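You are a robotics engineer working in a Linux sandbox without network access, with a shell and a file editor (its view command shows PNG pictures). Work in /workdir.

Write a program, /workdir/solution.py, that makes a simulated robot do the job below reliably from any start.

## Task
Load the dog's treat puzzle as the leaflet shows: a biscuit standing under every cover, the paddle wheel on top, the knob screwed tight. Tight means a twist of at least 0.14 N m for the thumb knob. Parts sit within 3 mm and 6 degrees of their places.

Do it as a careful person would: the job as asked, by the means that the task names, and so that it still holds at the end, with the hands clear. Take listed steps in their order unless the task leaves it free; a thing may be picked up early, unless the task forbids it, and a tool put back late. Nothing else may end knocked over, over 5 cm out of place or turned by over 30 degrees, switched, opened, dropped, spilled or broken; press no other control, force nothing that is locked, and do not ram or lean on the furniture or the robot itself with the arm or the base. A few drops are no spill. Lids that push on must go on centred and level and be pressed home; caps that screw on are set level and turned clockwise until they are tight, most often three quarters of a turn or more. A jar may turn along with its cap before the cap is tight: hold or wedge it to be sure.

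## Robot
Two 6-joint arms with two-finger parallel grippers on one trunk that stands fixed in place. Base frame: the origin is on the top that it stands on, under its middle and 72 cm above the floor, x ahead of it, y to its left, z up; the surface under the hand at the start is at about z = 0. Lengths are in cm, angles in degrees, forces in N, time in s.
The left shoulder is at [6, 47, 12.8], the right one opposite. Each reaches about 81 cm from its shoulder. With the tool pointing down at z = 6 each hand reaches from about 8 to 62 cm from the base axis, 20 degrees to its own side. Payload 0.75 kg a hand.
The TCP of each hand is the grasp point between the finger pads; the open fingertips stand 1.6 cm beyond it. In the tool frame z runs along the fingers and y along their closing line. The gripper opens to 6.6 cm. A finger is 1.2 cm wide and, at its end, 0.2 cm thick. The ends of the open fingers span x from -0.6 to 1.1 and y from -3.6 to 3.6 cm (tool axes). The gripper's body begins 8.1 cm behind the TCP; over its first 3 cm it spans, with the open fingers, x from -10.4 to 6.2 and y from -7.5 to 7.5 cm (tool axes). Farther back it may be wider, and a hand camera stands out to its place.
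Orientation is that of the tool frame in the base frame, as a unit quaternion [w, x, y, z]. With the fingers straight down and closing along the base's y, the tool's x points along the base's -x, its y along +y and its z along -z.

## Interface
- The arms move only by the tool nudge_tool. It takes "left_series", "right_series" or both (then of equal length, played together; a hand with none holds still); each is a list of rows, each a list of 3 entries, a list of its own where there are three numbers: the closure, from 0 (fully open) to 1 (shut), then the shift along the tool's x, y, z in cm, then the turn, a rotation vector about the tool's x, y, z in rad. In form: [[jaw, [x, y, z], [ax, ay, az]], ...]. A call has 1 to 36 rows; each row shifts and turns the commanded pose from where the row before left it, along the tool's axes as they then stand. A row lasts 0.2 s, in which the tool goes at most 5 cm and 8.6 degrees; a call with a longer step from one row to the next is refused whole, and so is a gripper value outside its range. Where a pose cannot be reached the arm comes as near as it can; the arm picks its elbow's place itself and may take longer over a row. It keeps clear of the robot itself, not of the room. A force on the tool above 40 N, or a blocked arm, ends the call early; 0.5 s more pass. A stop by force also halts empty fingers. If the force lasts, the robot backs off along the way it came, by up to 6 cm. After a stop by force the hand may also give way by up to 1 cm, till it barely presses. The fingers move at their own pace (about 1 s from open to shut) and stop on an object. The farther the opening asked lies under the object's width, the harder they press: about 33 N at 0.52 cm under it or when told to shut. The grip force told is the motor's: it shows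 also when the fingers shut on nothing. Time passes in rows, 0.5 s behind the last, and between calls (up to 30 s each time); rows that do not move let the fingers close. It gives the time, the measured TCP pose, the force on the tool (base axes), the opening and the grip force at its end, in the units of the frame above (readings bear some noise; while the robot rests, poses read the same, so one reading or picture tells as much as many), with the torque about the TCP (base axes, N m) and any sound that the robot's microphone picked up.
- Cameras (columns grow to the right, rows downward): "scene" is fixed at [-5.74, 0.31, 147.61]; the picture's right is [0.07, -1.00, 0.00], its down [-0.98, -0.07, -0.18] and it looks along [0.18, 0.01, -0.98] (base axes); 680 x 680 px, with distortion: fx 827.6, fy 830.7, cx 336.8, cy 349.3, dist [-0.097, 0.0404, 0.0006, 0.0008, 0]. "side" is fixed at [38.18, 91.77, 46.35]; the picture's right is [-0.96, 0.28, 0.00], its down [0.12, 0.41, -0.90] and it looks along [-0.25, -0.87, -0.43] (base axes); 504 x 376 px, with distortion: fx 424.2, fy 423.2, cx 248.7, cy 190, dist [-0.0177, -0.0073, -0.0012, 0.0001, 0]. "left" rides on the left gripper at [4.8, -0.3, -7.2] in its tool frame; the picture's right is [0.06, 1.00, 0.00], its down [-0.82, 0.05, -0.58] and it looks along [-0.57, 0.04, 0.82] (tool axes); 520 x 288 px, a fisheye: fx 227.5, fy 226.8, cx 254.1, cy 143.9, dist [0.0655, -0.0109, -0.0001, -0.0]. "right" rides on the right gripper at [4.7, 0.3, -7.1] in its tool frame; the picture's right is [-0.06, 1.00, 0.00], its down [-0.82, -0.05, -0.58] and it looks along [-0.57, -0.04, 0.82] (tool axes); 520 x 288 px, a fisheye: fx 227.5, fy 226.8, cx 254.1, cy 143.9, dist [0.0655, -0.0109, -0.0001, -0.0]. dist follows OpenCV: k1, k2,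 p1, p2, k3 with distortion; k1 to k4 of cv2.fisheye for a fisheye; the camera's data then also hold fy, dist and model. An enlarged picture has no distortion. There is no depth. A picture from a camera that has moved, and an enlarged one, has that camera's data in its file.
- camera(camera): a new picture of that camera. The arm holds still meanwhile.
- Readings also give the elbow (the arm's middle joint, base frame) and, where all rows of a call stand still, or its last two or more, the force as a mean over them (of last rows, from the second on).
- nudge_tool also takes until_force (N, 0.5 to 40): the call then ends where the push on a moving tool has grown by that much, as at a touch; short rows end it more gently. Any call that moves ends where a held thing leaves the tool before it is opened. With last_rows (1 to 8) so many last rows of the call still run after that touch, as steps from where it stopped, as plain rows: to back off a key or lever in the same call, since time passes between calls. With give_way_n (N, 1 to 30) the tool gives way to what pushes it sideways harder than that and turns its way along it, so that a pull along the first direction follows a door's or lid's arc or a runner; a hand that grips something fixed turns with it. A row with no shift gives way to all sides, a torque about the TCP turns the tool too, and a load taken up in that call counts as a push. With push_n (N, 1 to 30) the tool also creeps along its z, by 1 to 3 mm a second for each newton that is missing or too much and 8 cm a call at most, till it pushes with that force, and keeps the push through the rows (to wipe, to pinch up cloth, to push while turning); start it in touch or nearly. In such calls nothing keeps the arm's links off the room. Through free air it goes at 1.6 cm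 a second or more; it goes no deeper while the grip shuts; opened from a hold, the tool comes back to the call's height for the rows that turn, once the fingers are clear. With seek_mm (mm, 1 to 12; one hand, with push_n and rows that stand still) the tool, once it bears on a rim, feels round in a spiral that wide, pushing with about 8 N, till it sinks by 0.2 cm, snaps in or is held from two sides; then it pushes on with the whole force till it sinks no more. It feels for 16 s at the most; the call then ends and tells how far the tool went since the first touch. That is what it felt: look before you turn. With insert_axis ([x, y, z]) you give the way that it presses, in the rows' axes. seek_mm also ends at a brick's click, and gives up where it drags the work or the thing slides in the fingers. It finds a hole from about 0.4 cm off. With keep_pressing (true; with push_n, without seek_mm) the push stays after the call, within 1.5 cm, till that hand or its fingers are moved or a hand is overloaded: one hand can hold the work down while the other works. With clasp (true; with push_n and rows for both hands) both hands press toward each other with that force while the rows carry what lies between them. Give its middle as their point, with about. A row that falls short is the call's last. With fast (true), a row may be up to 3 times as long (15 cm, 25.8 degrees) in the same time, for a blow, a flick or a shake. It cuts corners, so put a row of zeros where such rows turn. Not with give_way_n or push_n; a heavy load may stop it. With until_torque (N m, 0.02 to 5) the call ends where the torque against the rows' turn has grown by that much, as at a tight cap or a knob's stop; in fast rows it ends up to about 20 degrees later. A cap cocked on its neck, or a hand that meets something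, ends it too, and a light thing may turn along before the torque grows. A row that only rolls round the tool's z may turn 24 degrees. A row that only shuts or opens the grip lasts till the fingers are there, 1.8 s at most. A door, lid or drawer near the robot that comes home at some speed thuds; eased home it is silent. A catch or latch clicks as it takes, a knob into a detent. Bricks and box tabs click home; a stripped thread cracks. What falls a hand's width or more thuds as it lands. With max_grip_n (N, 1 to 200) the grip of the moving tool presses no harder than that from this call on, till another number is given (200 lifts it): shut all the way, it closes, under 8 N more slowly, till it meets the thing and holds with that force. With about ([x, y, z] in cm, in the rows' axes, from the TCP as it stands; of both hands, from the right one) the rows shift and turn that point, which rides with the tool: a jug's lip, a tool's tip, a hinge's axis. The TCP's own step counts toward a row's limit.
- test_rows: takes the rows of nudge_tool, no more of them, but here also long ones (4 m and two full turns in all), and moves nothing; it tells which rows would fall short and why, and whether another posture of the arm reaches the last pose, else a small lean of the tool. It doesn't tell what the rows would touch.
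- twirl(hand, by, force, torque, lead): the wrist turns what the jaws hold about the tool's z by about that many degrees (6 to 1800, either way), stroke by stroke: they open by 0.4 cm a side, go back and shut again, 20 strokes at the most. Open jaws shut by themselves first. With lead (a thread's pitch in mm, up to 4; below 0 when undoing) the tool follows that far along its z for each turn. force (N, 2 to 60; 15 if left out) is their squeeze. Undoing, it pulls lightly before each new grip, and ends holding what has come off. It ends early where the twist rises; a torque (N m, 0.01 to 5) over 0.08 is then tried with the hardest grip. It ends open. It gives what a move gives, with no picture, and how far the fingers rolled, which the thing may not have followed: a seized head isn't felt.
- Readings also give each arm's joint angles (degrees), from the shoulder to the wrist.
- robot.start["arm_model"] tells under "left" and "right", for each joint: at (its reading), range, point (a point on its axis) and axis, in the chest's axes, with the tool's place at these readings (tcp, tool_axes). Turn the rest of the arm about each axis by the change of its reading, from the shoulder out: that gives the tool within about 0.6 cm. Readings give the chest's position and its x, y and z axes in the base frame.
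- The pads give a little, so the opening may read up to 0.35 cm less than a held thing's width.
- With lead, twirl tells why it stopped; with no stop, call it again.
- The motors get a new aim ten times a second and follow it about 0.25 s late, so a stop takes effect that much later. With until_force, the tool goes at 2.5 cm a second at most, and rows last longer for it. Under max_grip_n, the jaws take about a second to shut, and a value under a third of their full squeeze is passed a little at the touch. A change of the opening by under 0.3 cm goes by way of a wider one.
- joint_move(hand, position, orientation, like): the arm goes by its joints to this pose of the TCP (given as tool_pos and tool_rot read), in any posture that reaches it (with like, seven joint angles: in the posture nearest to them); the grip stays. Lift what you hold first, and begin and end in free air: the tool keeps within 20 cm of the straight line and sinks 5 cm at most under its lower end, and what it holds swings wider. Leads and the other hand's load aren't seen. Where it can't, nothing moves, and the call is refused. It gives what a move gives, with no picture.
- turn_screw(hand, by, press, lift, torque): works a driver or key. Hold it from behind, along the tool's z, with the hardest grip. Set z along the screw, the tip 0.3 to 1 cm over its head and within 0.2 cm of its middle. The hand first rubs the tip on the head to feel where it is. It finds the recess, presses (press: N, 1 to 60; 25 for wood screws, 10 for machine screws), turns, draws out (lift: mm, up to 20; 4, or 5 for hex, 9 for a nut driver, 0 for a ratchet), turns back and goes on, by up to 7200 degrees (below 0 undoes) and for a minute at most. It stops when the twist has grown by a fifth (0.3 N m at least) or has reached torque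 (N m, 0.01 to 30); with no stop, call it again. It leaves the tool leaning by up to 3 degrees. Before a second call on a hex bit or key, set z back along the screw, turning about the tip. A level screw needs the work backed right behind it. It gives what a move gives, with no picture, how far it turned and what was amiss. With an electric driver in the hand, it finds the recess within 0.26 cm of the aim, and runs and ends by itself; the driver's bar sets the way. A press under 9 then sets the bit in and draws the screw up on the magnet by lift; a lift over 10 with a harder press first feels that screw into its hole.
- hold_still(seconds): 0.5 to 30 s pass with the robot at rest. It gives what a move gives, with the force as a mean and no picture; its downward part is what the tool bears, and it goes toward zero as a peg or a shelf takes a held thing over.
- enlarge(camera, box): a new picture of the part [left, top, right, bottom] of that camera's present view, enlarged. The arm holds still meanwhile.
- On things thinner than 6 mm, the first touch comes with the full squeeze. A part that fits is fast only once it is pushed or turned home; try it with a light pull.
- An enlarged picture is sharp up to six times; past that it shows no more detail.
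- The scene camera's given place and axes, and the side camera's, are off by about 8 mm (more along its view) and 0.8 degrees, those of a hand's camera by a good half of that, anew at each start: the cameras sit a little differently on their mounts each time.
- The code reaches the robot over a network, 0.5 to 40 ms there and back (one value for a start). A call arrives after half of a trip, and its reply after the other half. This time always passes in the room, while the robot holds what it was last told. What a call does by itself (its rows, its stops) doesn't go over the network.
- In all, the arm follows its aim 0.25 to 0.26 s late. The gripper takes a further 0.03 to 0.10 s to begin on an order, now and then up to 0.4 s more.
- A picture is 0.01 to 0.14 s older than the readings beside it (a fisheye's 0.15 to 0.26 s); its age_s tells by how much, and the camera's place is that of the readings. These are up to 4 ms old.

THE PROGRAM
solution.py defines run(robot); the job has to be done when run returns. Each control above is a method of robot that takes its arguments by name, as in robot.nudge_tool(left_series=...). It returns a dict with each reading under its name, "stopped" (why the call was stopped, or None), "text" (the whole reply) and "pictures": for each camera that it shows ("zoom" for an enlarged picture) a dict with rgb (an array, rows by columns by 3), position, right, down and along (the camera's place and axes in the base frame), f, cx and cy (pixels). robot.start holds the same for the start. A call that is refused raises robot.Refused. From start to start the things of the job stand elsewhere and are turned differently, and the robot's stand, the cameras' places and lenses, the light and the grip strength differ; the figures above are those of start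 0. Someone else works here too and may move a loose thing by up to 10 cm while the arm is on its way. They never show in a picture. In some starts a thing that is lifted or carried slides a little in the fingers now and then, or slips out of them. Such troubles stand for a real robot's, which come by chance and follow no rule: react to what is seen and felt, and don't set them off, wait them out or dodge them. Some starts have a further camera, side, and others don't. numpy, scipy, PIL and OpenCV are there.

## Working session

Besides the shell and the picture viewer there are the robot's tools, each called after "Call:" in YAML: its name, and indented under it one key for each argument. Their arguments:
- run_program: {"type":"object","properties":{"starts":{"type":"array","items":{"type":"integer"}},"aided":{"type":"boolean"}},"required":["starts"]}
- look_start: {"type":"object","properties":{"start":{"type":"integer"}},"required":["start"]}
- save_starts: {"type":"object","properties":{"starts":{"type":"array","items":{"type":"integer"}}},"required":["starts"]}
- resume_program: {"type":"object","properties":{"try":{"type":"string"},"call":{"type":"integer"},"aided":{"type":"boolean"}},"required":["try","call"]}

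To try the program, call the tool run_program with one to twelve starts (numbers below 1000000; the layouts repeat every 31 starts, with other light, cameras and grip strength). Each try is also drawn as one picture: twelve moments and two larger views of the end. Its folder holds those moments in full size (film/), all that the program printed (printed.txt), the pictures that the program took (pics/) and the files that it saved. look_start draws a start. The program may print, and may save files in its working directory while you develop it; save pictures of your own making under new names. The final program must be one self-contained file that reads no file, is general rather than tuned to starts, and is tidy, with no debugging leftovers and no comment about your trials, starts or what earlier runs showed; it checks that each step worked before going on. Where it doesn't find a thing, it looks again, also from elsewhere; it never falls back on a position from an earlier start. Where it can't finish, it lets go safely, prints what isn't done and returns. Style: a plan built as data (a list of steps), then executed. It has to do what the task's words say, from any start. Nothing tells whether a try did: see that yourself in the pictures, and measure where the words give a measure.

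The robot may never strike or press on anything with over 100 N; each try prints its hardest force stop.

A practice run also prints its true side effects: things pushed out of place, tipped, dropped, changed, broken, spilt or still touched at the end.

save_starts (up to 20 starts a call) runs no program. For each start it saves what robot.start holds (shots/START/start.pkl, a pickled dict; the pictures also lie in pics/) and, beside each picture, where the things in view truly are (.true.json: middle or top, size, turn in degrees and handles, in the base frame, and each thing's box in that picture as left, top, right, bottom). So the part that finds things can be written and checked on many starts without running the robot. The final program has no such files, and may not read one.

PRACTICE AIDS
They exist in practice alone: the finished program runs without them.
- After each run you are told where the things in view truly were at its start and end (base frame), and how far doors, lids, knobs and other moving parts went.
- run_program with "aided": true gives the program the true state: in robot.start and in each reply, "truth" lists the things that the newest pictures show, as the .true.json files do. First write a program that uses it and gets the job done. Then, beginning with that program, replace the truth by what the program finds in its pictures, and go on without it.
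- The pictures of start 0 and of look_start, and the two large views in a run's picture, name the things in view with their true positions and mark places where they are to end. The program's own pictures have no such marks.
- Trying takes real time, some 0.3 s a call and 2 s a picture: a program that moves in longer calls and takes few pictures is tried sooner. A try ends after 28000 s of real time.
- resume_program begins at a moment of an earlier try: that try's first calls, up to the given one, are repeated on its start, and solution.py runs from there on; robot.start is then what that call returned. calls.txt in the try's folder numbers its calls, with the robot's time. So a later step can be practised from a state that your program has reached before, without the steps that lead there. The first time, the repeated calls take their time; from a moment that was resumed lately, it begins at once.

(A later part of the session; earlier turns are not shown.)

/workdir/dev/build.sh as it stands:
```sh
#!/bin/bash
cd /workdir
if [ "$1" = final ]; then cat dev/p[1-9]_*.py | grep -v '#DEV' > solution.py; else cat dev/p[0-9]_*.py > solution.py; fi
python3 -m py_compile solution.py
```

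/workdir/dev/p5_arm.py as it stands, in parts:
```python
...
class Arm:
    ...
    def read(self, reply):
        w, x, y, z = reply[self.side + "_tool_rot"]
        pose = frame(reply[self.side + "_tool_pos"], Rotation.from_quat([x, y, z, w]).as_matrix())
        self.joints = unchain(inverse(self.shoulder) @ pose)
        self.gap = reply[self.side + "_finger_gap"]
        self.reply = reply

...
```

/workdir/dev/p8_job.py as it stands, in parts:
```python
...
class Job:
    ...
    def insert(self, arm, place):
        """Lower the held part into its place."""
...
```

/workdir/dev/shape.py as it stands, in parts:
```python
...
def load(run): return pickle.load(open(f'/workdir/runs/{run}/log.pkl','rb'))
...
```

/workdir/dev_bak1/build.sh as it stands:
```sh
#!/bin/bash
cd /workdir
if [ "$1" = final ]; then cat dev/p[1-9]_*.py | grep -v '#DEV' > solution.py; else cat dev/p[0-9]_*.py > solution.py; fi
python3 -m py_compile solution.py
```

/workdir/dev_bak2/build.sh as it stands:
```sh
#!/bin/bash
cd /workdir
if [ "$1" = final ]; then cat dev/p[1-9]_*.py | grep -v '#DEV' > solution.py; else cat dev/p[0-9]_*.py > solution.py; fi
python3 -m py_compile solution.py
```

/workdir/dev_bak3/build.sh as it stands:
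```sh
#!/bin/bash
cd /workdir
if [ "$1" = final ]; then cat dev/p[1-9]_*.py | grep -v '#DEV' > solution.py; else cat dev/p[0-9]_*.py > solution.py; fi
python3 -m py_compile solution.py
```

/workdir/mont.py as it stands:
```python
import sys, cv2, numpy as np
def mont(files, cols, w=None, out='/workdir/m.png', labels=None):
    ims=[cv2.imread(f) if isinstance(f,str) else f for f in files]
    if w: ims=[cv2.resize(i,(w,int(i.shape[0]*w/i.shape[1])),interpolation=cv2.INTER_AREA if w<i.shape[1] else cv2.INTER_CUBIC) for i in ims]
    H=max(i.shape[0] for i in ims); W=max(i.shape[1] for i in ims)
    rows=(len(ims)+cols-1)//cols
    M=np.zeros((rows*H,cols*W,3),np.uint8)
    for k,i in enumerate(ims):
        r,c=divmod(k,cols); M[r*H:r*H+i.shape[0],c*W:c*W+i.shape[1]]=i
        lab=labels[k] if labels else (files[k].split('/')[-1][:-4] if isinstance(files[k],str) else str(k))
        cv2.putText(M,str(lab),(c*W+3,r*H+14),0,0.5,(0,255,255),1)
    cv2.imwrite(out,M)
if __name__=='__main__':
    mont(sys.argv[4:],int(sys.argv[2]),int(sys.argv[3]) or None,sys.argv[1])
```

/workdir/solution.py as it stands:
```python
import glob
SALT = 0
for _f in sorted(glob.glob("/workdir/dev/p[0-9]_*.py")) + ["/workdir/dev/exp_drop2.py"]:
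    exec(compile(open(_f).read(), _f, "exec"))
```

```bash
cd /workdir; dev/build.sh final; cp solution.py dev/final_v2.txt; wc -l solution.py; grep -n 'LOG\|DEV\|RECORD\|open(' solution.py | head; python - <<'E'
import ast,re
src=open('solution.py').read(); t=ast.parse(src)
names=set()
for n in ast.walk(t):
    if isinstance(n,(ast.FunctionDef,ast.ClassDef)): names.add(n.name)
for n in t.body:
    if isinstance(n,ast.Assign):
        for x in n.targets:
            names|={y.id for y in ast.walk(x) if isinstance(y,ast.Name)}
    if isinstance(n,(ast.Import,ast.ImportFrom)): names|={a.asname or a.name for a in n.names}
print('unused',[n for n in names if len(re.findall(r'\b'+n+r'\b',src))<2])
print('longest',max(map(len,src.splitlines())))
E
python -m pyflakes solution.py 2>&1 | head; sed -n '/^def run/,$p' solution.py
```

```text
1633 solution.py
unused ['run']
longest 148
python3.13: No module named pyflakes
def run(robot):
    """Work on the first step of the plan that is not done, so that whatever comes undone is done anew."""
    job = Job(robot)
    mishaps = (Trouble, robot.Refused, ValueError)
    setbacks = 0
    for _ in range(MOST_ACTS):
        pending = [step for step in PLAN if not step.done(job)]
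        if not pending or setbacks > MOST_SETBACKS:
            break
        try:
            if job.upset:
                job.clear_hands()
                job.look_again()
            else:
                seated = len(job.seated())
                pending[0].act(job)
                if len(job.seated()) != seated:
                    setbacks = 0
        except mishaps as trouble:
            print(f"Setback at '{pending[0].name}': {trouble}")
            job.upset = job.bare is not None
            setbacks += 1
    try:
        job.withdraw()
    except mishaps as trouble:
        print(f"The hands are not clear: {trouble}")
    pending = [step.name for step in PLAN if not step.done(job)]
    print("Not done: " + "; ".join(pending) if pending else "The puzzle is loaded.")
```

View /workdir/runs/029_start609/film.png

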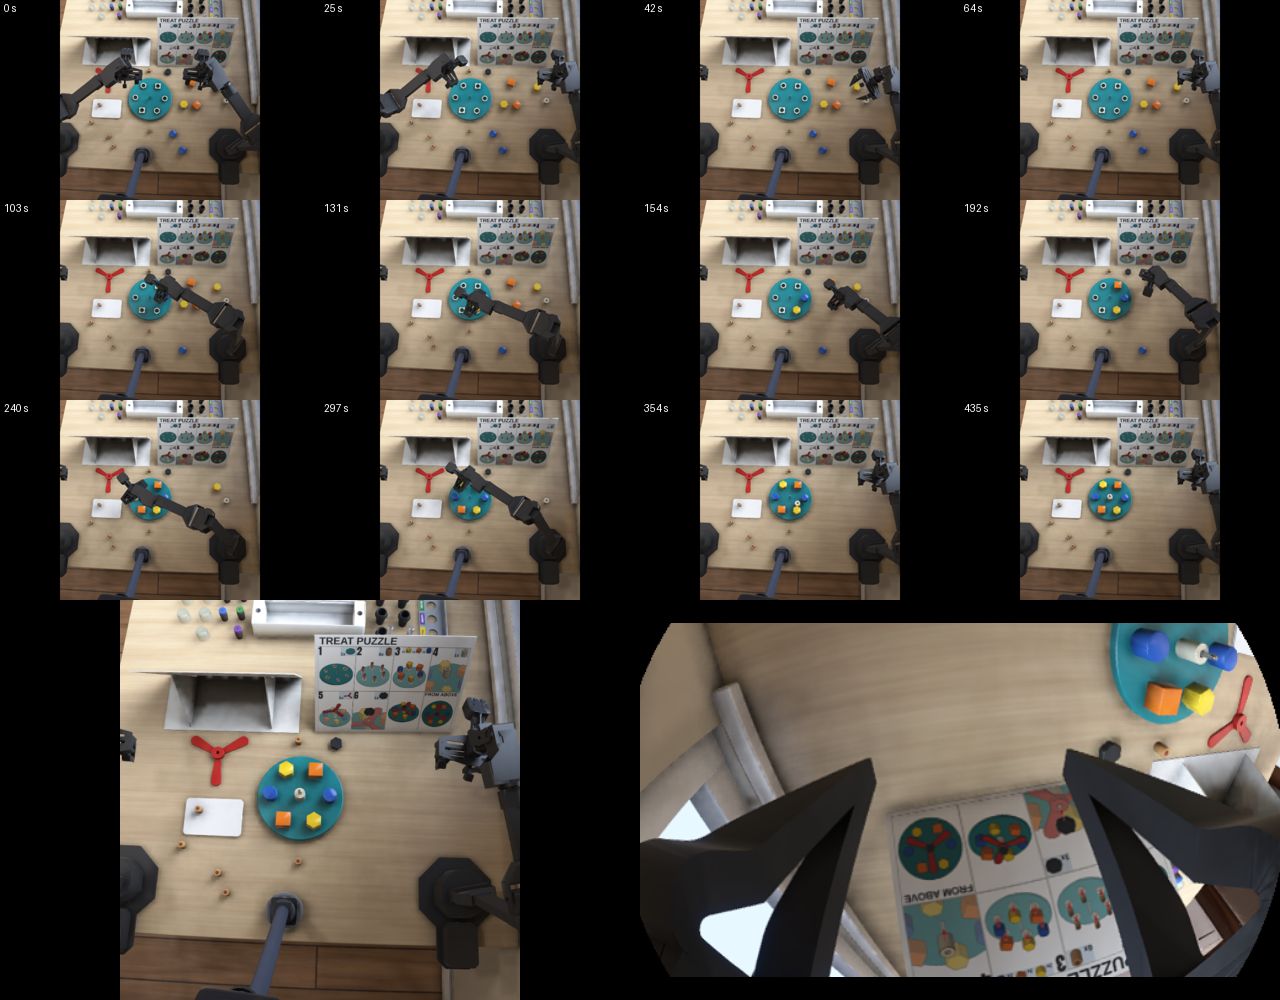

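Call:
run_program:
  starts: [714,715,718,721,722,724,727,728,730,733,736,739]

```text
start 714: the program ran to its end; ended at 978 s after 788 calls; force stops 0; side effects: none; picture: runs/030_start714/film.png
truly, at the start (base frame, cm): treat puzzle board middle [33.3, -2.9, 4.2], turned -88.0 degrees; dog biscuit middle [19.6, 15.8, 2.0], turned -135.0 degrees; round cover middle [28.4, -35.2, 1.8], turned -71.0 degrees; dog biscuit middle [11.2, 0.7, 1.3], turned -171.0 degrees; square cover middle [27.7, -25.0, 1.8], turned 76.0 degrees; dog biscuit middle [37.3, 37.3, 1.3], turned -93.0 degrees; hexagonal cover middle [22.3, -45.2, 1.8], turned 156.0 degrees; dog biscuit middle [1.4, 12.1, 1.3], turned 51.0 degrees; round cover middle [14.0, -17.6, 1.8], turned 71.0 degrees; dog biscuit middle [28.8, 38.5, 1.3], turned -103.0 degrees; square cover middle [38.9, -21.1, 1.8], turned -95.0 degrees; dog biscuit middle [14.8, -6.4, 1.3], turned -159.0 degrees; hexagonal cover middle [15.4, -27.9, 1.8], turned -89.0 degrees; spinner hub middle [15.4, -32.1, 2.0], turned 119.0 degrees; paddle wheel middle [42.5, 24.1, 0.8], turned 93.0 degrees; thumb knob middle [39.8, -41.0, 1.0], turned -46.0 degrees
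truly, at the end (base frame, cm): treat puzzle board middle [33.3, -2.9, 4.2], turned -88.0 degrees; dog biscuit middle [33.1, 5.4, 3.3], turned -133.0 degrees; round cover middle [33.5, -11.2, 3.8], turned -54.0 degrees; dog biscuit middle [40.7, -6.9, 3.3], turned 163.0 degrees; square cover middle [40.6, -6.9, 3.8], turned 92.0 degrees; dog biscuit middle [40.5, 1.4, 3.3], turned -135.0 degrees; hexagonal cover middle [26.1, -7.3, 3.8], turned -149.0 degrees; dog biscuit middle [25.8, 1.0, 3.3], turned 34.0 degrees; round cover middle [33.0, 5.5, 3.8], turned 60.0 degrees; dog biscuit middle [26.2, -7.5, 3.3], turned -172.0 degrees; square cover middle [25.9, 1.0, 3.8], turned -89.0 degrees; dog biscuit middle [33.4, -11.3, 3.3], turned 173.0 degrees; hexagonal cover middle [40.5, 1.5, 3.8], turned 92.0 degrees; spinner hub middle [33.3, -2.8, 4.0], turned 31.0 degrees; paddle wheel middle [32.2, -1.1, 6.7], turned 32.0 degrees; thumb knob middle [33.3, -2.9, 8.5], turned -108.0 degrees
Setback at 'stand a biscuit in every well': the biscuit is no longer where it was
The puzzle is loaded.

start 715: the program ran to its end; ended at 976 s after 766 calls; force stops 0; side effects: none; picture: runs/030_start715/film.png
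truly, at the start (base frame, cm): treat puzzle board middle [27.0, 2.3, 4.2], turned -90.0 degrees; dog biscuit middle [11.1, 4.7, 1.3], turned 141.0 degrees; round cover middle [19.5, -46.9, 1.8], turned -23.0 degrees; dog biscuit middle [14.7, 15.6, 0.9], turned -174.0 degrees; square cover middle [5.3, -12.7, 1.8], turned 40.0 degrees; dog biscuit middle [2.2, 10.3, 1.3], turned 27.0 degrees; hexagonal cover middle [22.4, -24.6, 1.8], turned 165.0 degrees; dog biscuit middle [26.0, 42.9, 1.3], turned 73.0 degrees; round cover middle [13.9, -15.1, 1.8], turned -141.0 degrees; dog biscuit middle [19.9, 18.7, 2.0], turned 128.0 degrees; square cover middle [40.8, -16.0, 1.8], turned -25.0 degrees; dog biscuit middle [43.6, 10.2, 1.3], turned -88.0 degrees; hexagonal cover middle [21.3, -36.0, 1.8], turned 104.0 degrees; spinner hub middle [26.9, -42.1, 2.0], turned 102.0 degrees; paddle wheel middle [36.7, 29.7, 0.8], turned 98.0 degrees; thumb knob middle [31.6, -25.6, 1.0], turned 38.0 degrees
truly, at the end (base frame, cm): treat puzzle board middle [27.0, 2.3, 4.2], turned -90.0 degrees; dog biscuit middle [27.1, -6.1, 3.3], turned 126.0 degrees; round cover middle [27.1, 10.8, 3.8], turned -120.0 degrees; dog biscuit middle [26.9, 10.5, 3.3], turned 46.0 degrees; square cover middle [34.3, -1.9, 3.8], turned 0.0 degrees; dog biscuit middle [34.4, -2.0, 3.3], turned 26.0 degrees; hexagonal cover middle [19.8, -1.8, 3.8], turned 150.0 degrees; dog biscuit middle [19.8, -1.9, 3.3], turned 12.0 degrees; round cover middle [27.0, -6.1, 3.8], turned -156.0 degrees; dog biscuit middle [34.5, 6.5, 3.3], turned 128.0 degrees; square cover middle [19.7, 6.4, 3.8], turned 0.0 degrees; hexagonal cover middle [34.3, 6.6, 3.8], turned 30.0 degrees; spinner hub middle [27.0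, 2.3, 4.0], turned 66.0 degrees; paddle wheel middle [26.0, 4.1, 6.7], turned 30.0 degrees; thumb knob middle [27.0, 2.3, 8.5], turned 7.0 degrees; leaflet middle [57.9, -25.7, 13.3], turned -87.0 degrees
The puzzle is loaded.

start 718: the program ran to its end; ended at 1080 s after 814 calls; force stops 0; side effects: none; picture: runs/030_start718/film.png
truly, at the start (base frame, cm): treat puzzle board middle [33.6, -3.4, 4.2], turned -93.0 degrees; dog biscuit middle [42.5, 34.5, 1.3], turned -73.0 degrees; round cover middle [14.7, -10.9, 1.8], turned -94.0 degrees; dog biscuit middle [16.7, 20.9, 1.0], turned -84.0 degrees; square cover middle [44.0, -42.9, 1.8], turned 112.0 degrees; dog biscuit middle [27.2, 38.3, 1.3], turned 57.0 degrees; hexagonal cover middle [37.7, -22.7, 1.8], turned 177.0 degrees; dog biscuit middle [23.2, 20.0, 2.0], turned 55.0 degrees; round cover middle [29.1, -24.2, 1.8], turned 148.0 degrees; dog biscuit middle [11.7, 24.5, 1.3], turned 179.0 degrees; square cover middle [19.7, -47.4, 1.8], turned 173.0 degrees; dog biscuit middle [28.4, 10.7, 1.0], turned -2.0 degrees; hexagonal cover middle [41.7, -30.8, 1.8], turned -2.0 degrees; spinner hub middle [17.1, -37.4, 2.0], turned 65.0 degrees; paddle wheel middle [42.6, 22.6, 0.8], turned 90.0 degrees; thumb knob middle [11.7, -18.8, 1.0], turned -164.0 degrees
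truly, at the end (base frame, cm): treat puzzle board middle [33.6, -3.4, 4.2], turned -93.0 degrees; dog biscuit middle [40.6, -8.1, 3.3], turned -166.0 degrees; round cover middle [34.0, 5.0, 3.8], turned -83.0 degrees; dog biscuit middle [33.2, -12.0, 3.3], turned -127.0 degrees; square cover middle [40.7, -7.9, 3.8], turned 87.0 degrees; dog biscuit middle [34.0, 5.0, 3.3], turned 22.0 degrees; hexagonal cover middle [41.1, 0.5, 3.8], turned -153.0 degrees; dog biscuit middle [41.2, 0.3, 3.3], turned 66.0 degrees; round cover middle [33.2, -11.8, 3.8], turned 159.0 degrees; dog biscuit middle [26.2, -7.4, 3.3], turned -170.0 degrees; square cover middle [26.4, 1.0, 3.8], turned 177.0 degrees; dog biscuit middle [26.6, 1.2, 3.3], turned -21.0 degrees; hexagonal cover middle [26.1, -7.2, 3.8], turned -93.0 degrees; spinner hub middle [33.5, -3.4, 4.0], turned 32.0 degrees; paddle wheel middle [32.5, -5.2, 6.7], turned 148.0 degrees; thumb knob middle [33.6, -3.4, 8.5], turned -57.0 degrees
The puzzle is loaded.

start 721: the program ran to its end; ended at 1035 s after 802 calls; force stops 0; side effects: none; picture: runs/030_start721/film.png
truly, at the start (base frame, cm): treat puzzle board middle [30.0, 1.1, 4.2], turned -92.0 degrees; dog biscuit middle [30.4, 27.2, 2.0], turned -149.0 degrees; round cover middle [34.0, -16.7, 1.8], turned -108.0 degrees; dog biscuit middle [17.9, 28.0, 0.9], turned -94.0 degrees; square cover middle [44.6, -26.8, 1.8], turned -74.0 degrees; dog biscuit middle [11.4, 15.4, 1.3], turned 126.0 degrees; hexagonal cover middle [17.0, -23.8, 1.8], turned -32.0 degrees; dog biscuit middle [11.3, 28.0, 1.3], turned 84.0 degrees; round cover middle [23.9, -17.3, 1.8], turned 91.0 degrees; dog biscuit middle [33.1, 42.2, 1.3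], turned -73.0 degrees; square cover middle [38.0, -39.7, 1.8], turned 15.0 degrees; dog biscuit middle [13.5, 8.4, 1.3], turned 80.0 degrees; hexagonal cover middle [48.8, -1.1, 1.8], turned 169.0 degrees; spinner hub middle [26.1, -28.4, 2.0], turned -98.0 degrees; paddle wheel middle [41.9, 28.3, 0.8], turned 90.0 degrees; thumb knob middle [27.9, -41.9, 1.0], turned 111.0 degrees
truly, at the end (base frame, cm): 
The puzzle is loaded.

start 722: the program ran to its end; ended at 1012 s after 788 calls; force stops 0; side effects: none; picture: runs/030_start722/film.png
truly, at the start (base frame, cm): treat puzzle board middle [31.3, -3.0, 4.2], turned -88.0 degrees; dog biscuit middle [50.0, 0.1, 1.3], turned -5.0 degrees; round cover middle [25.1, -49.3, 1.8], turned 149.0 degrees; dog biscuit middle [34.8, 38.4, 1.3], turned -36.0 degrees; square cover middle [32.9, -28.5, 1.8], turned -20.0 degrees; dog biscuit middle [27.2, 36.9, 1.3], turned 23.0 degrees; hexagonal cover middle [26.6, -41.0, 1.8], turned -25.0 degrees; dog biscuit middle [12.6, 11.7, 1.3], turned 116.0 degrees; round cover middle [34.4, -21.6, 1.8], turned 101.0 degrees; dog biscuit middle [13.8, 21.1, 1.3], turned 147.0 degrees; square cover middle [48.4, -15.4, 1.8], turned -99.0 degrees; dog biscuit middle [23.5, 27.5, 2.0], turned -127.0 degrees; hexagonal cover middle [33.9, -38.8, 1.8], turned -146.0 degrees; spinner hub middle [42.8, -26.3, 2.0], turned -23.0 degrees; paddle wheel middle [41.6, 24.5, 0.8], turned 92.0 degrees; thumb knob middle [21.3, -25.7, 1.0], turned -11.0 degrees
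truly, at the end (base frame, cm): treat puzzle board middle [31.3, -3.0, 4.2], turned -88.0 degrees; dog biscuit middle [31.6, -11.3, 3.3], turned -153.0 degrees; round cover middle [31.0, 5.4, 3.8], turned 17.0 degrees; dog biscuit middle [24.1, -7.4, 3.3], turned -93.0 degrees; square cover middle [38.8, -6.9, 3.8], turned 2.0 degrees; dog biscuit middle [24.0, 1.0, 3.3], turned -19.0 degrees; hexagonal cover middle [38.4, 1.5, 3.8], turned -28.0 degrees; dog biscuit middle [38.9, -6.9, 3.3], turned 72.0 degrees; round cover middle [31.6, -11.3, 3.8], turned 118.0 degrees; dog biscuit middle [31.2, 5.6, 3.3], turned 149.0 degrees; square cover middle [23.9, 1.1, 3.8], turned 92.0 degrees; dog biscuit middle [38.4, 1.6, 3.3], turned -124.0 degrees; hexagonal cover middle [24.2, -7.3, 3.8], turned -88.0 degrees; spinner hub middle [31.3, -2.9, 4.0], turned -172.0 degrees; paddle wheel middle [30.2, -1.2, 6.7], turned 32.0 degrees; thumb knob middle [31.3, -3.0, 8.5], turned 126.0 degrees
The puzzle is loaded.

start 724: the program ran to its end; ended at 1017 s after 791 calls; force stops 0; side effects: none; picture: runs/030_start724/film.png
truly, at the start (base frame, cm): treat puzzle board middle [32.0, -2.7, 4.2], turned -90.0 degrees; dog biscuit middle [13.2, -7.3, 1.3], turned 106.0 degrees; round cover middle [24.2, -36.9, 1.8], turned 19.0 degrees; dog biscuit middle [30.8, 39.3, 1.3], turned -118.0 degrees; square cover middle [39.9, -37.7, 1.8], turned 112.0 degrees; dog biscuit middle [8.2, 0.4, 1.3], turned 60.0 degrees; hexagonal cover middle [19.1, -20.1, 1.8], turned -124.0 degrees; dog biscuit middle [47.4, 6.1, 1.3], turned 117.0 degrees; round cover middle [38.2, -27.0, 1.8], turned -65.0 degrees; dog biscuit middle [20.9, 33.8, 1.3], turned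 -130.0 degrees; square cover middle [33.1, -48.4, 1.8], turned 175.0 degrees; dog biscuit middle [14.7, 9.1, 1.3], turned 131.0 degrees; hexagonal cover middle [27.4, -20.5, 1.8], turned 112.0 degrees; spinner hub middle [47.8, -8.4, 2.0], turned -176.0 degrees; paddle wheel middle [42.5, 23.9, 0.8], turned 93.0 degrees; thumb knob middle [45.2, -26.1, 1.0], turned -116.0 degrees
truly, at the end (base frame, cm): treat puzzle board middle [32.0, -2.7, 4.2], turned -90.0 degrees; dog biscuit middle [32.1, -11.1, 3.3], turned 77.0 degrees; round cover middle [32.0, 5.7, 3.8], turned -43.0 degrees; dog biscuit middle [39.5, 1.5, 3.3], turned -165.0 degrees; square cover middle [39.3, -7.0, 3.8], turned -90.0 degrees; dog biscuit middle [24.7, -7.0, 3.3], turned 119.0 degrees; hexagonal cover middle [39.3, 1.6, 3.8], turned -150.0 degrees; dog biscuit middle [32.1, 5.6, 3.3], turned 176.0 degrees; round cover middle [32.0, -11.1, 3.8], turned -66.0 degrees; dog biscuit middle [24.8, 1.4, 3.3], turned -159.0 degrees; square cover middle [24.7, 1.6, 3.8], turned 90.0 degrees; dog biscuit middle [39.3, -6.8, 3.3], turned 100.0 degrees; hexagonal cover middle [24.8, -6.9, 3.8], turned 150.0 degrees; spinner hub middle [32.0, -2.7, 4.0], turned -26.0 degrees; paddle wheel middle [30.9, -0.9, 6.7], turned 30.0 degrees; thumb knob middle [32.0, -2.7, 8.5], turned -54.0 degrees
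The puzzle is loaded.

start 727: the program ran to its end; ended at 938 s after 762 calls; force stops 0; side effects: none; picture: runs/030_start727/film.png
truly, at the start (base frame, cm): treat puzzle board middle [33.6, -7.0, 4.2], turned -92.0 degrees; dog biscuit middle [43.0, 32.5, 1.3], turned 93.0 degrees; round cover middle [20.6, -52.8, 1.8], turned -169.0 degrees; dog biscuit middle [14.6, 5.3, 1.3], turned -47.0 degrees; square cover middle [41.0, -27.2, 1.8], turned 109.0 degrees; dog biscuit middle [16.1, -8.5, 1.3], turned -94.0 degrees; hexagonal cover middle [47.1, -39.7, 1.8], turned 62.0 degrees; dog biscuit middle [8.7, 3.5, 1.3], turned -156.0 degrees; round cover middle [38.2, -47.3, 1.8], turned 36.0 degrees; dog biscuit middle [29.5, 24.4, 2.0], turned 81.0 degrees; square cover middle [37.9, -36.8, 1.8], turned -162.0 degrees; dog biscuit middle [8.5, 16.6, 1.3], turned -169.0 degrees; hexagonal cover middle [27.4, -27.3, 1.8], turned -45.0 degrees; spinner hub middle [24.5, -43.9, 2.0], turned -163.0 degrees; paddle wheel middle [41.6, 17.4, 0.8], turned 88.0 degrees; thumb knob middle [15.2, -25.1, 1.0], turned 157.0 degrees
truly, at the end (base frame, cm): treat puzzle board middle [33.6, -7.0, 4.2], turned -92.0 degrees; round cover middle [33.8, 1.4, 3.8], turned -155.0 degrees; dog biscuit middle [33.3, -15.5, 3.3], turned -79.0 degrees; square cover middle [26.4, -2.7, 3.8], turned 88.0 degrees; dog biscuit middle [26.1, -11.1, 3.3], turned -111.0 degrees; hexagonal cover middle [41.0, -3.1, 3.8], turned 88.0 degrees; dog biscuit middle [40.7, -11.4, 3.3], turned 113.0 degrees; round cover middle [33.3, -15.4, 3.8], turned 35.0 degrees; dog biscuit middle [26.5, -2.8, 3.3], turned 49.0 degrees; square cover middle [40.7, -11.5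, 3.8], turned -2.0 degrees; dog biscuit middle [33.8, 1.3, 3.3], turned -140.0 degrees; hexagonal cover middle [26.2, -10.9, 3.8], turned -32.0 degrees; spinner hub middle [33.5, -7.0, 4.0], turned -106.0 degrees; paddle wheel middle [35.7, -7.1, 6.7], turned -91.0 degrees; thumb knob middle [33.6, -7.0, 8.5], turned 4.0 degrees; biscuit plate middle [25.1, 19.1, 0.4], turned -88.0 degrees
The puzzle is loaded.

start 728: the program ran to its end; ended at 1110 s after 858 calls; force stops 0; side effects: none; picture: runs/030_start728/film.png
truly, at the start (base frame, cm): treat puzzle board middle [26.1, -6.4, 4.2], turned -83.0 degrees; dog biscuit middle [6.7, 10.3, 1.3], turned 153.0 degrees; round cover middle [45.6, -34.0, 1.8], turned -47.0 degrees; dog biscuit middle [29.4, 39.0, 1.3], turned 92.0 degrees; square cover middle [32.4, -34.0, 1.8], turned -101.0 degrees; dog biscuit middle [33.7, 13.7, 1.3], turned -46.0 degrees; hexagonal cover middle [24.5, -50.1, 1.8], turned -83.0 degrees; dog biscuit middle [25.0, 21.9, 2.0], turned -42.0 degrees; round cover middle [42.9, -41.3, 1.8], turned -138.0 degrees; dog biscuit middle [18.2, 29.0, 0.9], turned 45.0 degrees; square cover middle [23.6, -26.3, 1.8], turned -31.0 degrees; dog biscuit middle [8.4, 28.9, 1.3], turned 42.0 degrees; hexagonal cover middle [45.1, -17.8, 1.8], turned -165.0 degrees; spinner hub middle [44.6, -26.6, 2.0], turned 155.0 degrees; paddle wheel middle [42.3, 26.1, 0.8], turned 94.0 degrees; thumb knob middle [12.9, -31.3, 1.0], turned 56.0 degrees
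truly, at the end (base frame, cm): treat puzzle board middle [26.1, -6.4, 4.2], turned -83.0 degrees; dog biscuit middle [27.2, -14.6, 3.3], turned 55.0 degrees; round cover middle [27.1, -14.7, 3.8], turned -161.0 degrees; dog biscuit middle [18.4, -3.0, 3.3], turned 22.0 degrees; square cover middle [18.4, -3.0, 3.8], turned 7.0 degrees; dog biscuit middle [19.5, -11.5, 3.3], turned -96.0 degrees; hexagonal cover middle [32.8, -1.3, 3.8], turned 156.0 degrees; dog biscuit middle [32.9, -1.5, 3.3], turned -51.0 degrees; round cover middle [25.1, 1.9, 3.8], turned -176.0 degrees; dog biscuit middle [34.0, -9.8, 3.3], turned 22.0 degrees; square cover middle [33.7, -9.6, 3.8], turned -83.0 degrees; dog biscuit middle [25.1, 2.0, 3.3], turned 65.0 degrees; hexagonal cover middle [19.3, -11.4, 3.8], turned 96.0 degrees; spinner hub middle [26.0, -6.4, 4.0], turned -2.0 degrees; paddle wheel middle [24.8, -4.7, 6.7], turned 37.0 degrees; thumb knob middle [26.1, -6.4, 8.5], turned -105.0 degrees
Setback at 'put a cover over every biscuit': no loose hexagonal cover was found
The puzzle is loaded.

start 730: the program ran to its end; ended at 963 s after 762 calls; force stops 0; side effects: none; picture: runs/030_start730/film.png
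truly, at the start (base frame, cm): treat puzzle board middle [27.1, -4.0, 4.2], turned -87.0 degrees; dog biscuit middle [21.1, 35.3, 1.3], turned -78.0 degrees; round cover middle [36.1, -23.8, 1.8], turned -106.0 degrees; dog biscuit middle [27.8, 11.2, 0.9], turned 44.0 degrees; square cover middle [6.2, -18.6, 1.8], turned 130.0 degrees; dog biscuit middle [5.4, 7.7, 1.3], turned 133.0 degrees; hexagonal cover middle [29.8, -22.6, 1.8], turned -3.0 degrees; dog biscuit middle [2.5, 17.8, 1.3], turned -25.0 degrees; round cover middle [29.7, -51.6, 1.8], turned -50.0 degrees; dog biscuit middle [10.7, -0.6, 1.3], turned 81.0 degrees; square cover middle [23.5, -41.9, 1.8], turned 106.0 degrees; dog biscuit middle [16.5, 13.9, 2.0], turned -26.0 degrees; hexagonal cover middle [22.0, -23.9, 1.8], turned -89.0 degrees; spinner hub middle [43.9, 4.3, 2.0], turned 18.0 degrees; paddle wheel middle [37.6, 23.7, 0.8], turned 88.0 degrees; thumb knob middle [29.4, -32.6, 1.0], turned 108.0 degrees
truly, at the end (base frame, cm): treat puzzle board middle [27.0, -4.2, 4.2], turned -87.0 degrees; round cover middle [27.4, -12.5, 3.8], turned -87.0 degrees; dog biscuit middle [26.8, 4.2, 3.3], turned 49.0 degrees; square cover middle [19.6, -0.3, 3.8], turned 93.0 degrees; dog biscuit middle [27.3, -12.5, 3.3], turned -163.0 degrees; hexagonal cover middle [34.1, 0.5, 3.8], turned 33.0 degrees; dog biscuit middle [34.2, 0.4, 3.3], turned 7.0 degrees; round cover middle [26.6, 4.2, 3.8], turned 28.0 degrees; dog biscuit middle [34.4, -7.9, 3.3], turned 85.0 degrees; square cover middle [34.5, -7.9, 3.8], turned 93.0 degrees; dog biscuit middle [20.2, -8.7, 3.3], turned -22.0 degrees; hexagonal cover middle [20.0, -8.6, 3.8], turned -87.0 degrees; spinner hub middle [27.0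, -4.1, 4.0], turned 6.0 degrees; paddle wheel middle [25.9, -2.4, 6.7], turned 33.0 degrees; thumb knob middle [27.0, -4.2, 8.5], turned 11.0 degrees; leaflet middle [57.8, -27.0, 13.3], turned -90.0 degrees
The puzzle is loaded.

start 733: the program ran to its end; ended at 1154 s after 871 calls; force stops 0; side effects: none; picture: runs/030_start733/film.png
truly, at the start (base frame, cm): treat puzzle board middle [32.0, -2.7, 4.2], turned -90.0 degrees; dog biscuit middle [16.9, 30.3, 1.3], turned 144.0 degrees; round cover middle [3.5, -21.7, 1.8], turned -45.0 degrees; dog biscuit middle [49.5, -1.3, 1.3], turned -25.0 degrees; square cover middle [28.9, -29.4, 1.8], turned -46.0 degrees; dog biscuit middle [9.5, 19.2, 1.3], turned -114.0 degrees; hexagonal cover middle [40.1, -41.5, 1.8], turned -141.0 degrees; dog biscuit middle [13.5, -3.0, 1.3], turned 34.0 degrees; round cover middle [12.3, -16.4, 1.8], turned -66.0 degrees; dog biscuit middle [4.3, 16.5, 1.3], turned -117.0 degrees; square cover middle [42.4, -26.3, 1.8], turned 161.0 degrees; dog biscuit middle [27.2, 26.3, 2.0], turned 3.0 degrees; hexagonal cover middle [29.0, -22.1, 1.8], turned -124.0 degrees; spinner hub middle [31.9, -46.3, 2.0], turned -42.0 degrees; paddle wheel middle [42.9, 22.7, 0.8], turned 91.0 degrees; thumb knob middle [49.1, -12.7, 1.0], turned -81.0 degrees
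truly, at the end (base frame, cm): treat puzzle board middle [32.0, -2.7, 4.2], turned -90.0 degrees; dog biscuit middle [24.8, 1.6, 3.3], turned 128.0 degrees; round cover middle [32.0, 5.8, 3.8], turned 120.0 degrees; dog biscuit middle [32.0, -10.9, 3.3], turned -160.0 degrees; square cover middle [39.2, -7.0, 3.8], turned 0.0 degrees; dog biscuit middle [32.0, 5.8, 3.3], turned -83.0 degrees; hexagonal cover middle [39.3, 1.6, 3.8], turned -91.0 degrees; dog biscuit middle [39.3, -6.8, 3.3], turned 3.0 degrees; round cover middle [32.0, -11.1, 3.8], turned -82.0 degrees; dog biscuit middle [39.3, 1.5, 3.3], turned -86.0 degrees; square cover middle [24.7, 1.4, 3.8], turned 0.0 degrees; dog biscuit middle [24.8, -6.9, 3.3], turned -28.0 degrees; hexagonal cover middle [24.7, -7.0, 3.8], turned -89.0 degrees; spinner hub middle [32.0, -2.7, 4.0], turned -58.0 degrees; paddle wheel middle [31.0, -0.8, 6.7], turned 29.0 degrees; thumb knob middle [32.0, -2.7, 8.5], turned -54.0 degrees
The puzzle is loaded.

start 736: the program ran to its end; ended at 1048 s after 808 calls; force stops 0; side effects: none; picture: runs/030_start736/film.png
truly, at the start (base frame, cm): treat puzzle board middle [36.8, -1.5, 4.2], turned 95.0 degrees; dog biscuit middle [9.7, 14.6, 1.3], turned 37.0 degrees; round cover middle [47.5, -31.8, 1.8], turned -132.0 degrees; dog biscuit middle [5.0, 10.8, 1.3], turned -42.0 degrees; square cover middle [9.4, -30.5, 1.8], turned 7.0 degrees; dog biscuit middle [13.3, 4.3, 1.3], turned 63.0 degrees; hexagonal cover middle [6.1, -15.9, 1.8], turned -92.0 degrees; dog biscuit middle [15.0, 20.9, 1.3], turned 2.0 degrees; round cover middle [16.6, -31.0, 1.8], turned 77.0 degrees; dog biscuit middle [12.4, -4.5, 1.3], turned 63.0 degrees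; square cover middle [31.3, -34.5, 1.8], turned 105.0 degrees; dog biscuit middle [27.2, 41.4, 1.3], turned -12.0 degrees; hexagonal cover middle [39.4, -19.9, 1.8], turned -119.0 degrees; spinner hub middle [25.0, -23.2, 2.0], turned 159.0 degrees; paddle wheel middle [42.2, 26.2, 0.8], turned 93.0 degrees; thumb knob middle [47.0, -20.5, 1.0], turned -171.0 degrees
truly, at the end (base frame, cm): treat puzzle board middle [36.8, -1.5, 4.2], turned 95.0 degrees; dog biscuit middle [43.6, 3.5, 3.3], turned -47.0 degrees; round cover middle [37.5, -9.8, 3.8], turned 129.0 degrees; dog biscuit middle [44.3, -5.0, 3.3], turned 156.0 degrees; square cover middle [44.4, -5.0, 3.8], turned 95.0 degrees; dog biscuit middle [29.9, -6.3, 3.3], turned 38.0 degrees; hexagonal cover middle [43.7, 3.3, 3.8], turned 35.0 degrees; dog biscuit middle [29.2, 1.8, 3.3], turned 6.0 degrees; round cover middle [36.0, 6.9, 3.8], turned -143.0 degrees; dog biscuit middle [37.5, -9.8, 3.3], turned 24.0 degrees; square cover middle [29.1, 2.0, 3.8], turned -175.0 degrees; dog biscuit middle [36.1, 6.7, 3.3], turned -50.0 degrees; hexagonal cover middle [30.0, -6.3, 3.8], turned -145.0 degrees; spinner hub middle [36.8, -1.5, 4.0], turned -73.0 degrees; paddle wheel middle [35.7, 0.3, 6.7], turned 30.0 degrees; thumb knob middle [36.8, -1.5, 8.5], turned -170.0 degrees
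The puzzle is loaded.

start 739: the program ran to its end; ended at 943 s after 759 calls; force stops 0; side effects: none; picture: runs/030_start739/film.png
truly, at the start (base frame, cm): treat puzzle board middle [22.5, 2.7, 4.2], turned -84.0 degrees; dog biscuit middle [27.7, 44.6, 1.3], turned 171.0 degrees; round cover middle [30.2, -29.1, 1.8], turned -131.0 degrees; dog biscuit middle [27.1, 33.5, 2.0], turned -66.0 degrees; square cover middle [33.4, -42.8, 1.8], turned -42.0 degrees; dog biscuit middle [45.1, 2.7, 1.3], turned 171.0 degrees; hexagonal cover middle [41.2, -25.3, 1.8], turned -51.0 degrees; dog biscuit middle [11.1, 33.8, 1.3], turned -114.0 degrees; round cover middle [16.1, -28.4, 1.8], turned -22.0 degrees; dog biscuit middle [14.6, 24.6, 1.3], turned -46.0 degrees; square cover middle [42.9, -11.6, 1.8], turned -163.0 degrees; dog biscuit middle [40.8, 5.4, 1.3], turned -106.0 degrees; hexagonal cover middle [20.3, -38.0, 1.8], turned -162.0 degrees; spinner hub middle [21.2, -17.4, 2.0], turned 110.0 degrees; paddle wheel middle [42.7, 28.8, 0.8], turned 89.0 degrees; thumb knob middle [28.6, -21.7, 1.0], turned -34.0 degrees
truly, at the end (base frame, cm): treat puzzle board middle [22.5, 2.8, 4.2], turned -84.0 degrees; dog biscuit middle [30.3, -0.7, 3.3], turned 102.0 degrees; round cover middle [23.4, -5.5, 3.8], turned -111.0 degrees; square cover middle [14.7, 6.2, 3.8], turned 6.0 degrees; dog biscuit middle [21.7, 11.2, 3.3], turned -80.0 degrees; hexagonal cover middle [15.7, -2.1, 3.8], turned -144.0 degrees; dog biscuit middle [14.9, 6.2, 3.3], turned -123.0 degrees; round cover middle [21.6, 11.1, 3.8], turned -167.0 degrees; dog biscuit middle [15.7, -2.1, 3.3], turned -56.0 degrees; square cover middle [30.2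, -0.6, 3.8], turned 6.0 degrees; dog biscuit middle [23.4, -5.5, 3.3], turned -115.0 degrees; hexagonal cover middle [29.3, 7.7, 3.8], turned 156.0 degrees; spinner hub middle [22.5, 2.8, 4.0], turned -156.0 degrees; paddle wheel middle [21.6, 0.9, 6.7], turned 156.0 degrees; thumb knob middle [22.5, 2.8, 8.5], turned -49.0 degrees; biscuit plate middle [25.9, 27.6, 0.4], turned -86.0 degrees
The puzzle is loaded.
```

```bash
cd /workdir; md5sum solution.py dev/final_v2.txt; cat dev/wide.py; cat dev/setb.py | head -30; ls runs/030_start715/pics | wc -l; ls runs/030_start715/pics | head -8; tail -n 3 runs/030_start715/calls.txt | cut -c1-300; cat runs/030_start715/printed.txt
```

```text
facdaa98c7c56fb8afc2c2aa266a6f08  solution.py
facdaa98c7c56fb8afc2c2aa266a6f08  dev/final_v2.txt
"""wide.py RUN x y first last: the wide hand pictures taken close over the board, cropped round it"""
import sys, json, glob, numpy as np, cv2
sys.path.insert(0,'/workdir')
from mont import mont
run,x,y,a,b=sys.argv[1],float(sys.argv[2]),float(sys.argv[3]),int(sys.argv[4]),int(sys.argv[5])
out=[]
for f in sorted(glob.glob(f'/workdir/runs/{run}/pics/*.json')):
    n=f.split('/')[-1][:-5]
    if not('left' in n or 'right' in n): continue
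    p=json.load(open(f))['position']
    if np.hypot(p[0]-x,p[1]-y)<19 and p[2]<21 and a<=int(n.split('_')[0])<=b: out.append(f[:-5]+'.png')
print([o.split('/')[-1][:-4] for o in out])
mont(out[:12],3,440,sys.argv[6] if len(sys.argv)>6 else '/workdir/m.png')
"""setb.py RUN...: the close picture before each mid-job survey, and the one before it"""
import sys, glob, cv2
sys.path.insert(0,'/workdir')
from mont import mont
out=[];lab=[]
for run in sys.argv[1:]:
    F=sorted(glob.glob(f'/workdir/runs/{run}/pics/*.png'),key=lambda f:int(f.split('/')[-1].split('_')[0]))
    z=['zoom' in f for f in F]
    hits=[i for i in range(12,len(F)-19) if z[i] and not any(z[i+1:i+17])]
    hits=[i for i in hits if i>20]
    print(run,[F[i].split('/')[-1] for i in hits],len(F))
    for i in hits:
        out.append(F[i]); lab.append(run[-2:]+' '+F[i].split('/')[-1][:-4])
mont(out,4,320,labels=lab)
288
000_left.json
000_left.png
000_right.json
000_right.png
000_scene.json
000_scene.png
000_side.json
000_side.png
764 974.2 s hold_still
765 974.2 s camera
766 976.0 s nudge_tool
The puzzle is loaded.
```

View /workdir/runs/030_start721/film.png

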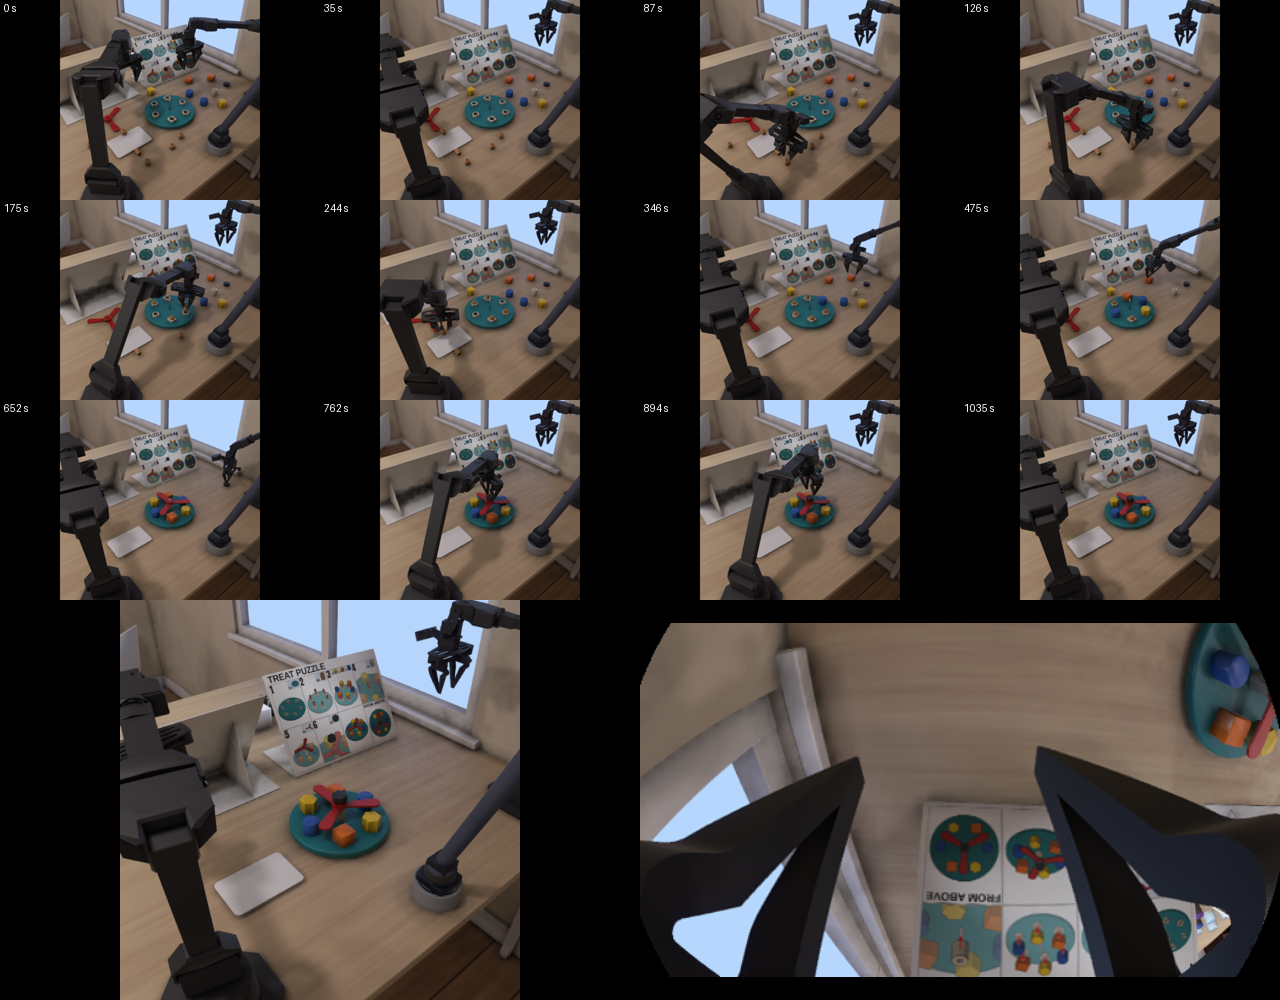

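```bash
cd /workdir; cat > dev/six.py <<'E'
import sys, json, glob, numpy as np, cv2
sys.path.insert(0,'/workdir')
from mont import mont
out=[];lab=[]
for s,x,y in ((715,27,2.3),(721,30,1.1),(727,33.6,-7),(730,27.1,-4),(739,22.5,2.7)):
    F=sorted(glob.glob(f'/workdir/runs/030_start{s}/pics/*.json'),key=lambda f:int(f.split('/')[-1].split('_')[0]))
    W=[]
    for k,f in enumerate(F):
        n=f.split('/')[-1][:-5]
        if not('left' in n or 'right' in n) or k<26: continue
        p=json.load(open(f))['position']
        if np.hypot(p[0]-x,p[1]-y)<19 and p[2]<21: W.append(f[:-5]+'.png')
    print(s,[w.split('/')[-1][:-4] for w in W[10:15]])
    for w in W[11:14]: out.append(w); lab.append(f'{s} '+w.split('/')[-1][:-4])
mont(out,3,520,labels=lab)
E
python dev/six.py; python dev/setb.py 030_start714 030_start728 >/dev/null 2>&1; cp m.png m2.png; python dev/six.py > /dev/null
```

```text
715 ['254_left', '267_left', '285_right', '297_right', '313_right']
721 ['257_left', '267_left', '283_right', '295_right', '312_right']
727 ['236_left', '246_left', '264_right', '275_right', '291_right']
730 ['255_left', '269_left', '285_right', '297_right', '313_right']
739 ['237_left', '253_left', '270_right', '283_right', '300_right']
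```

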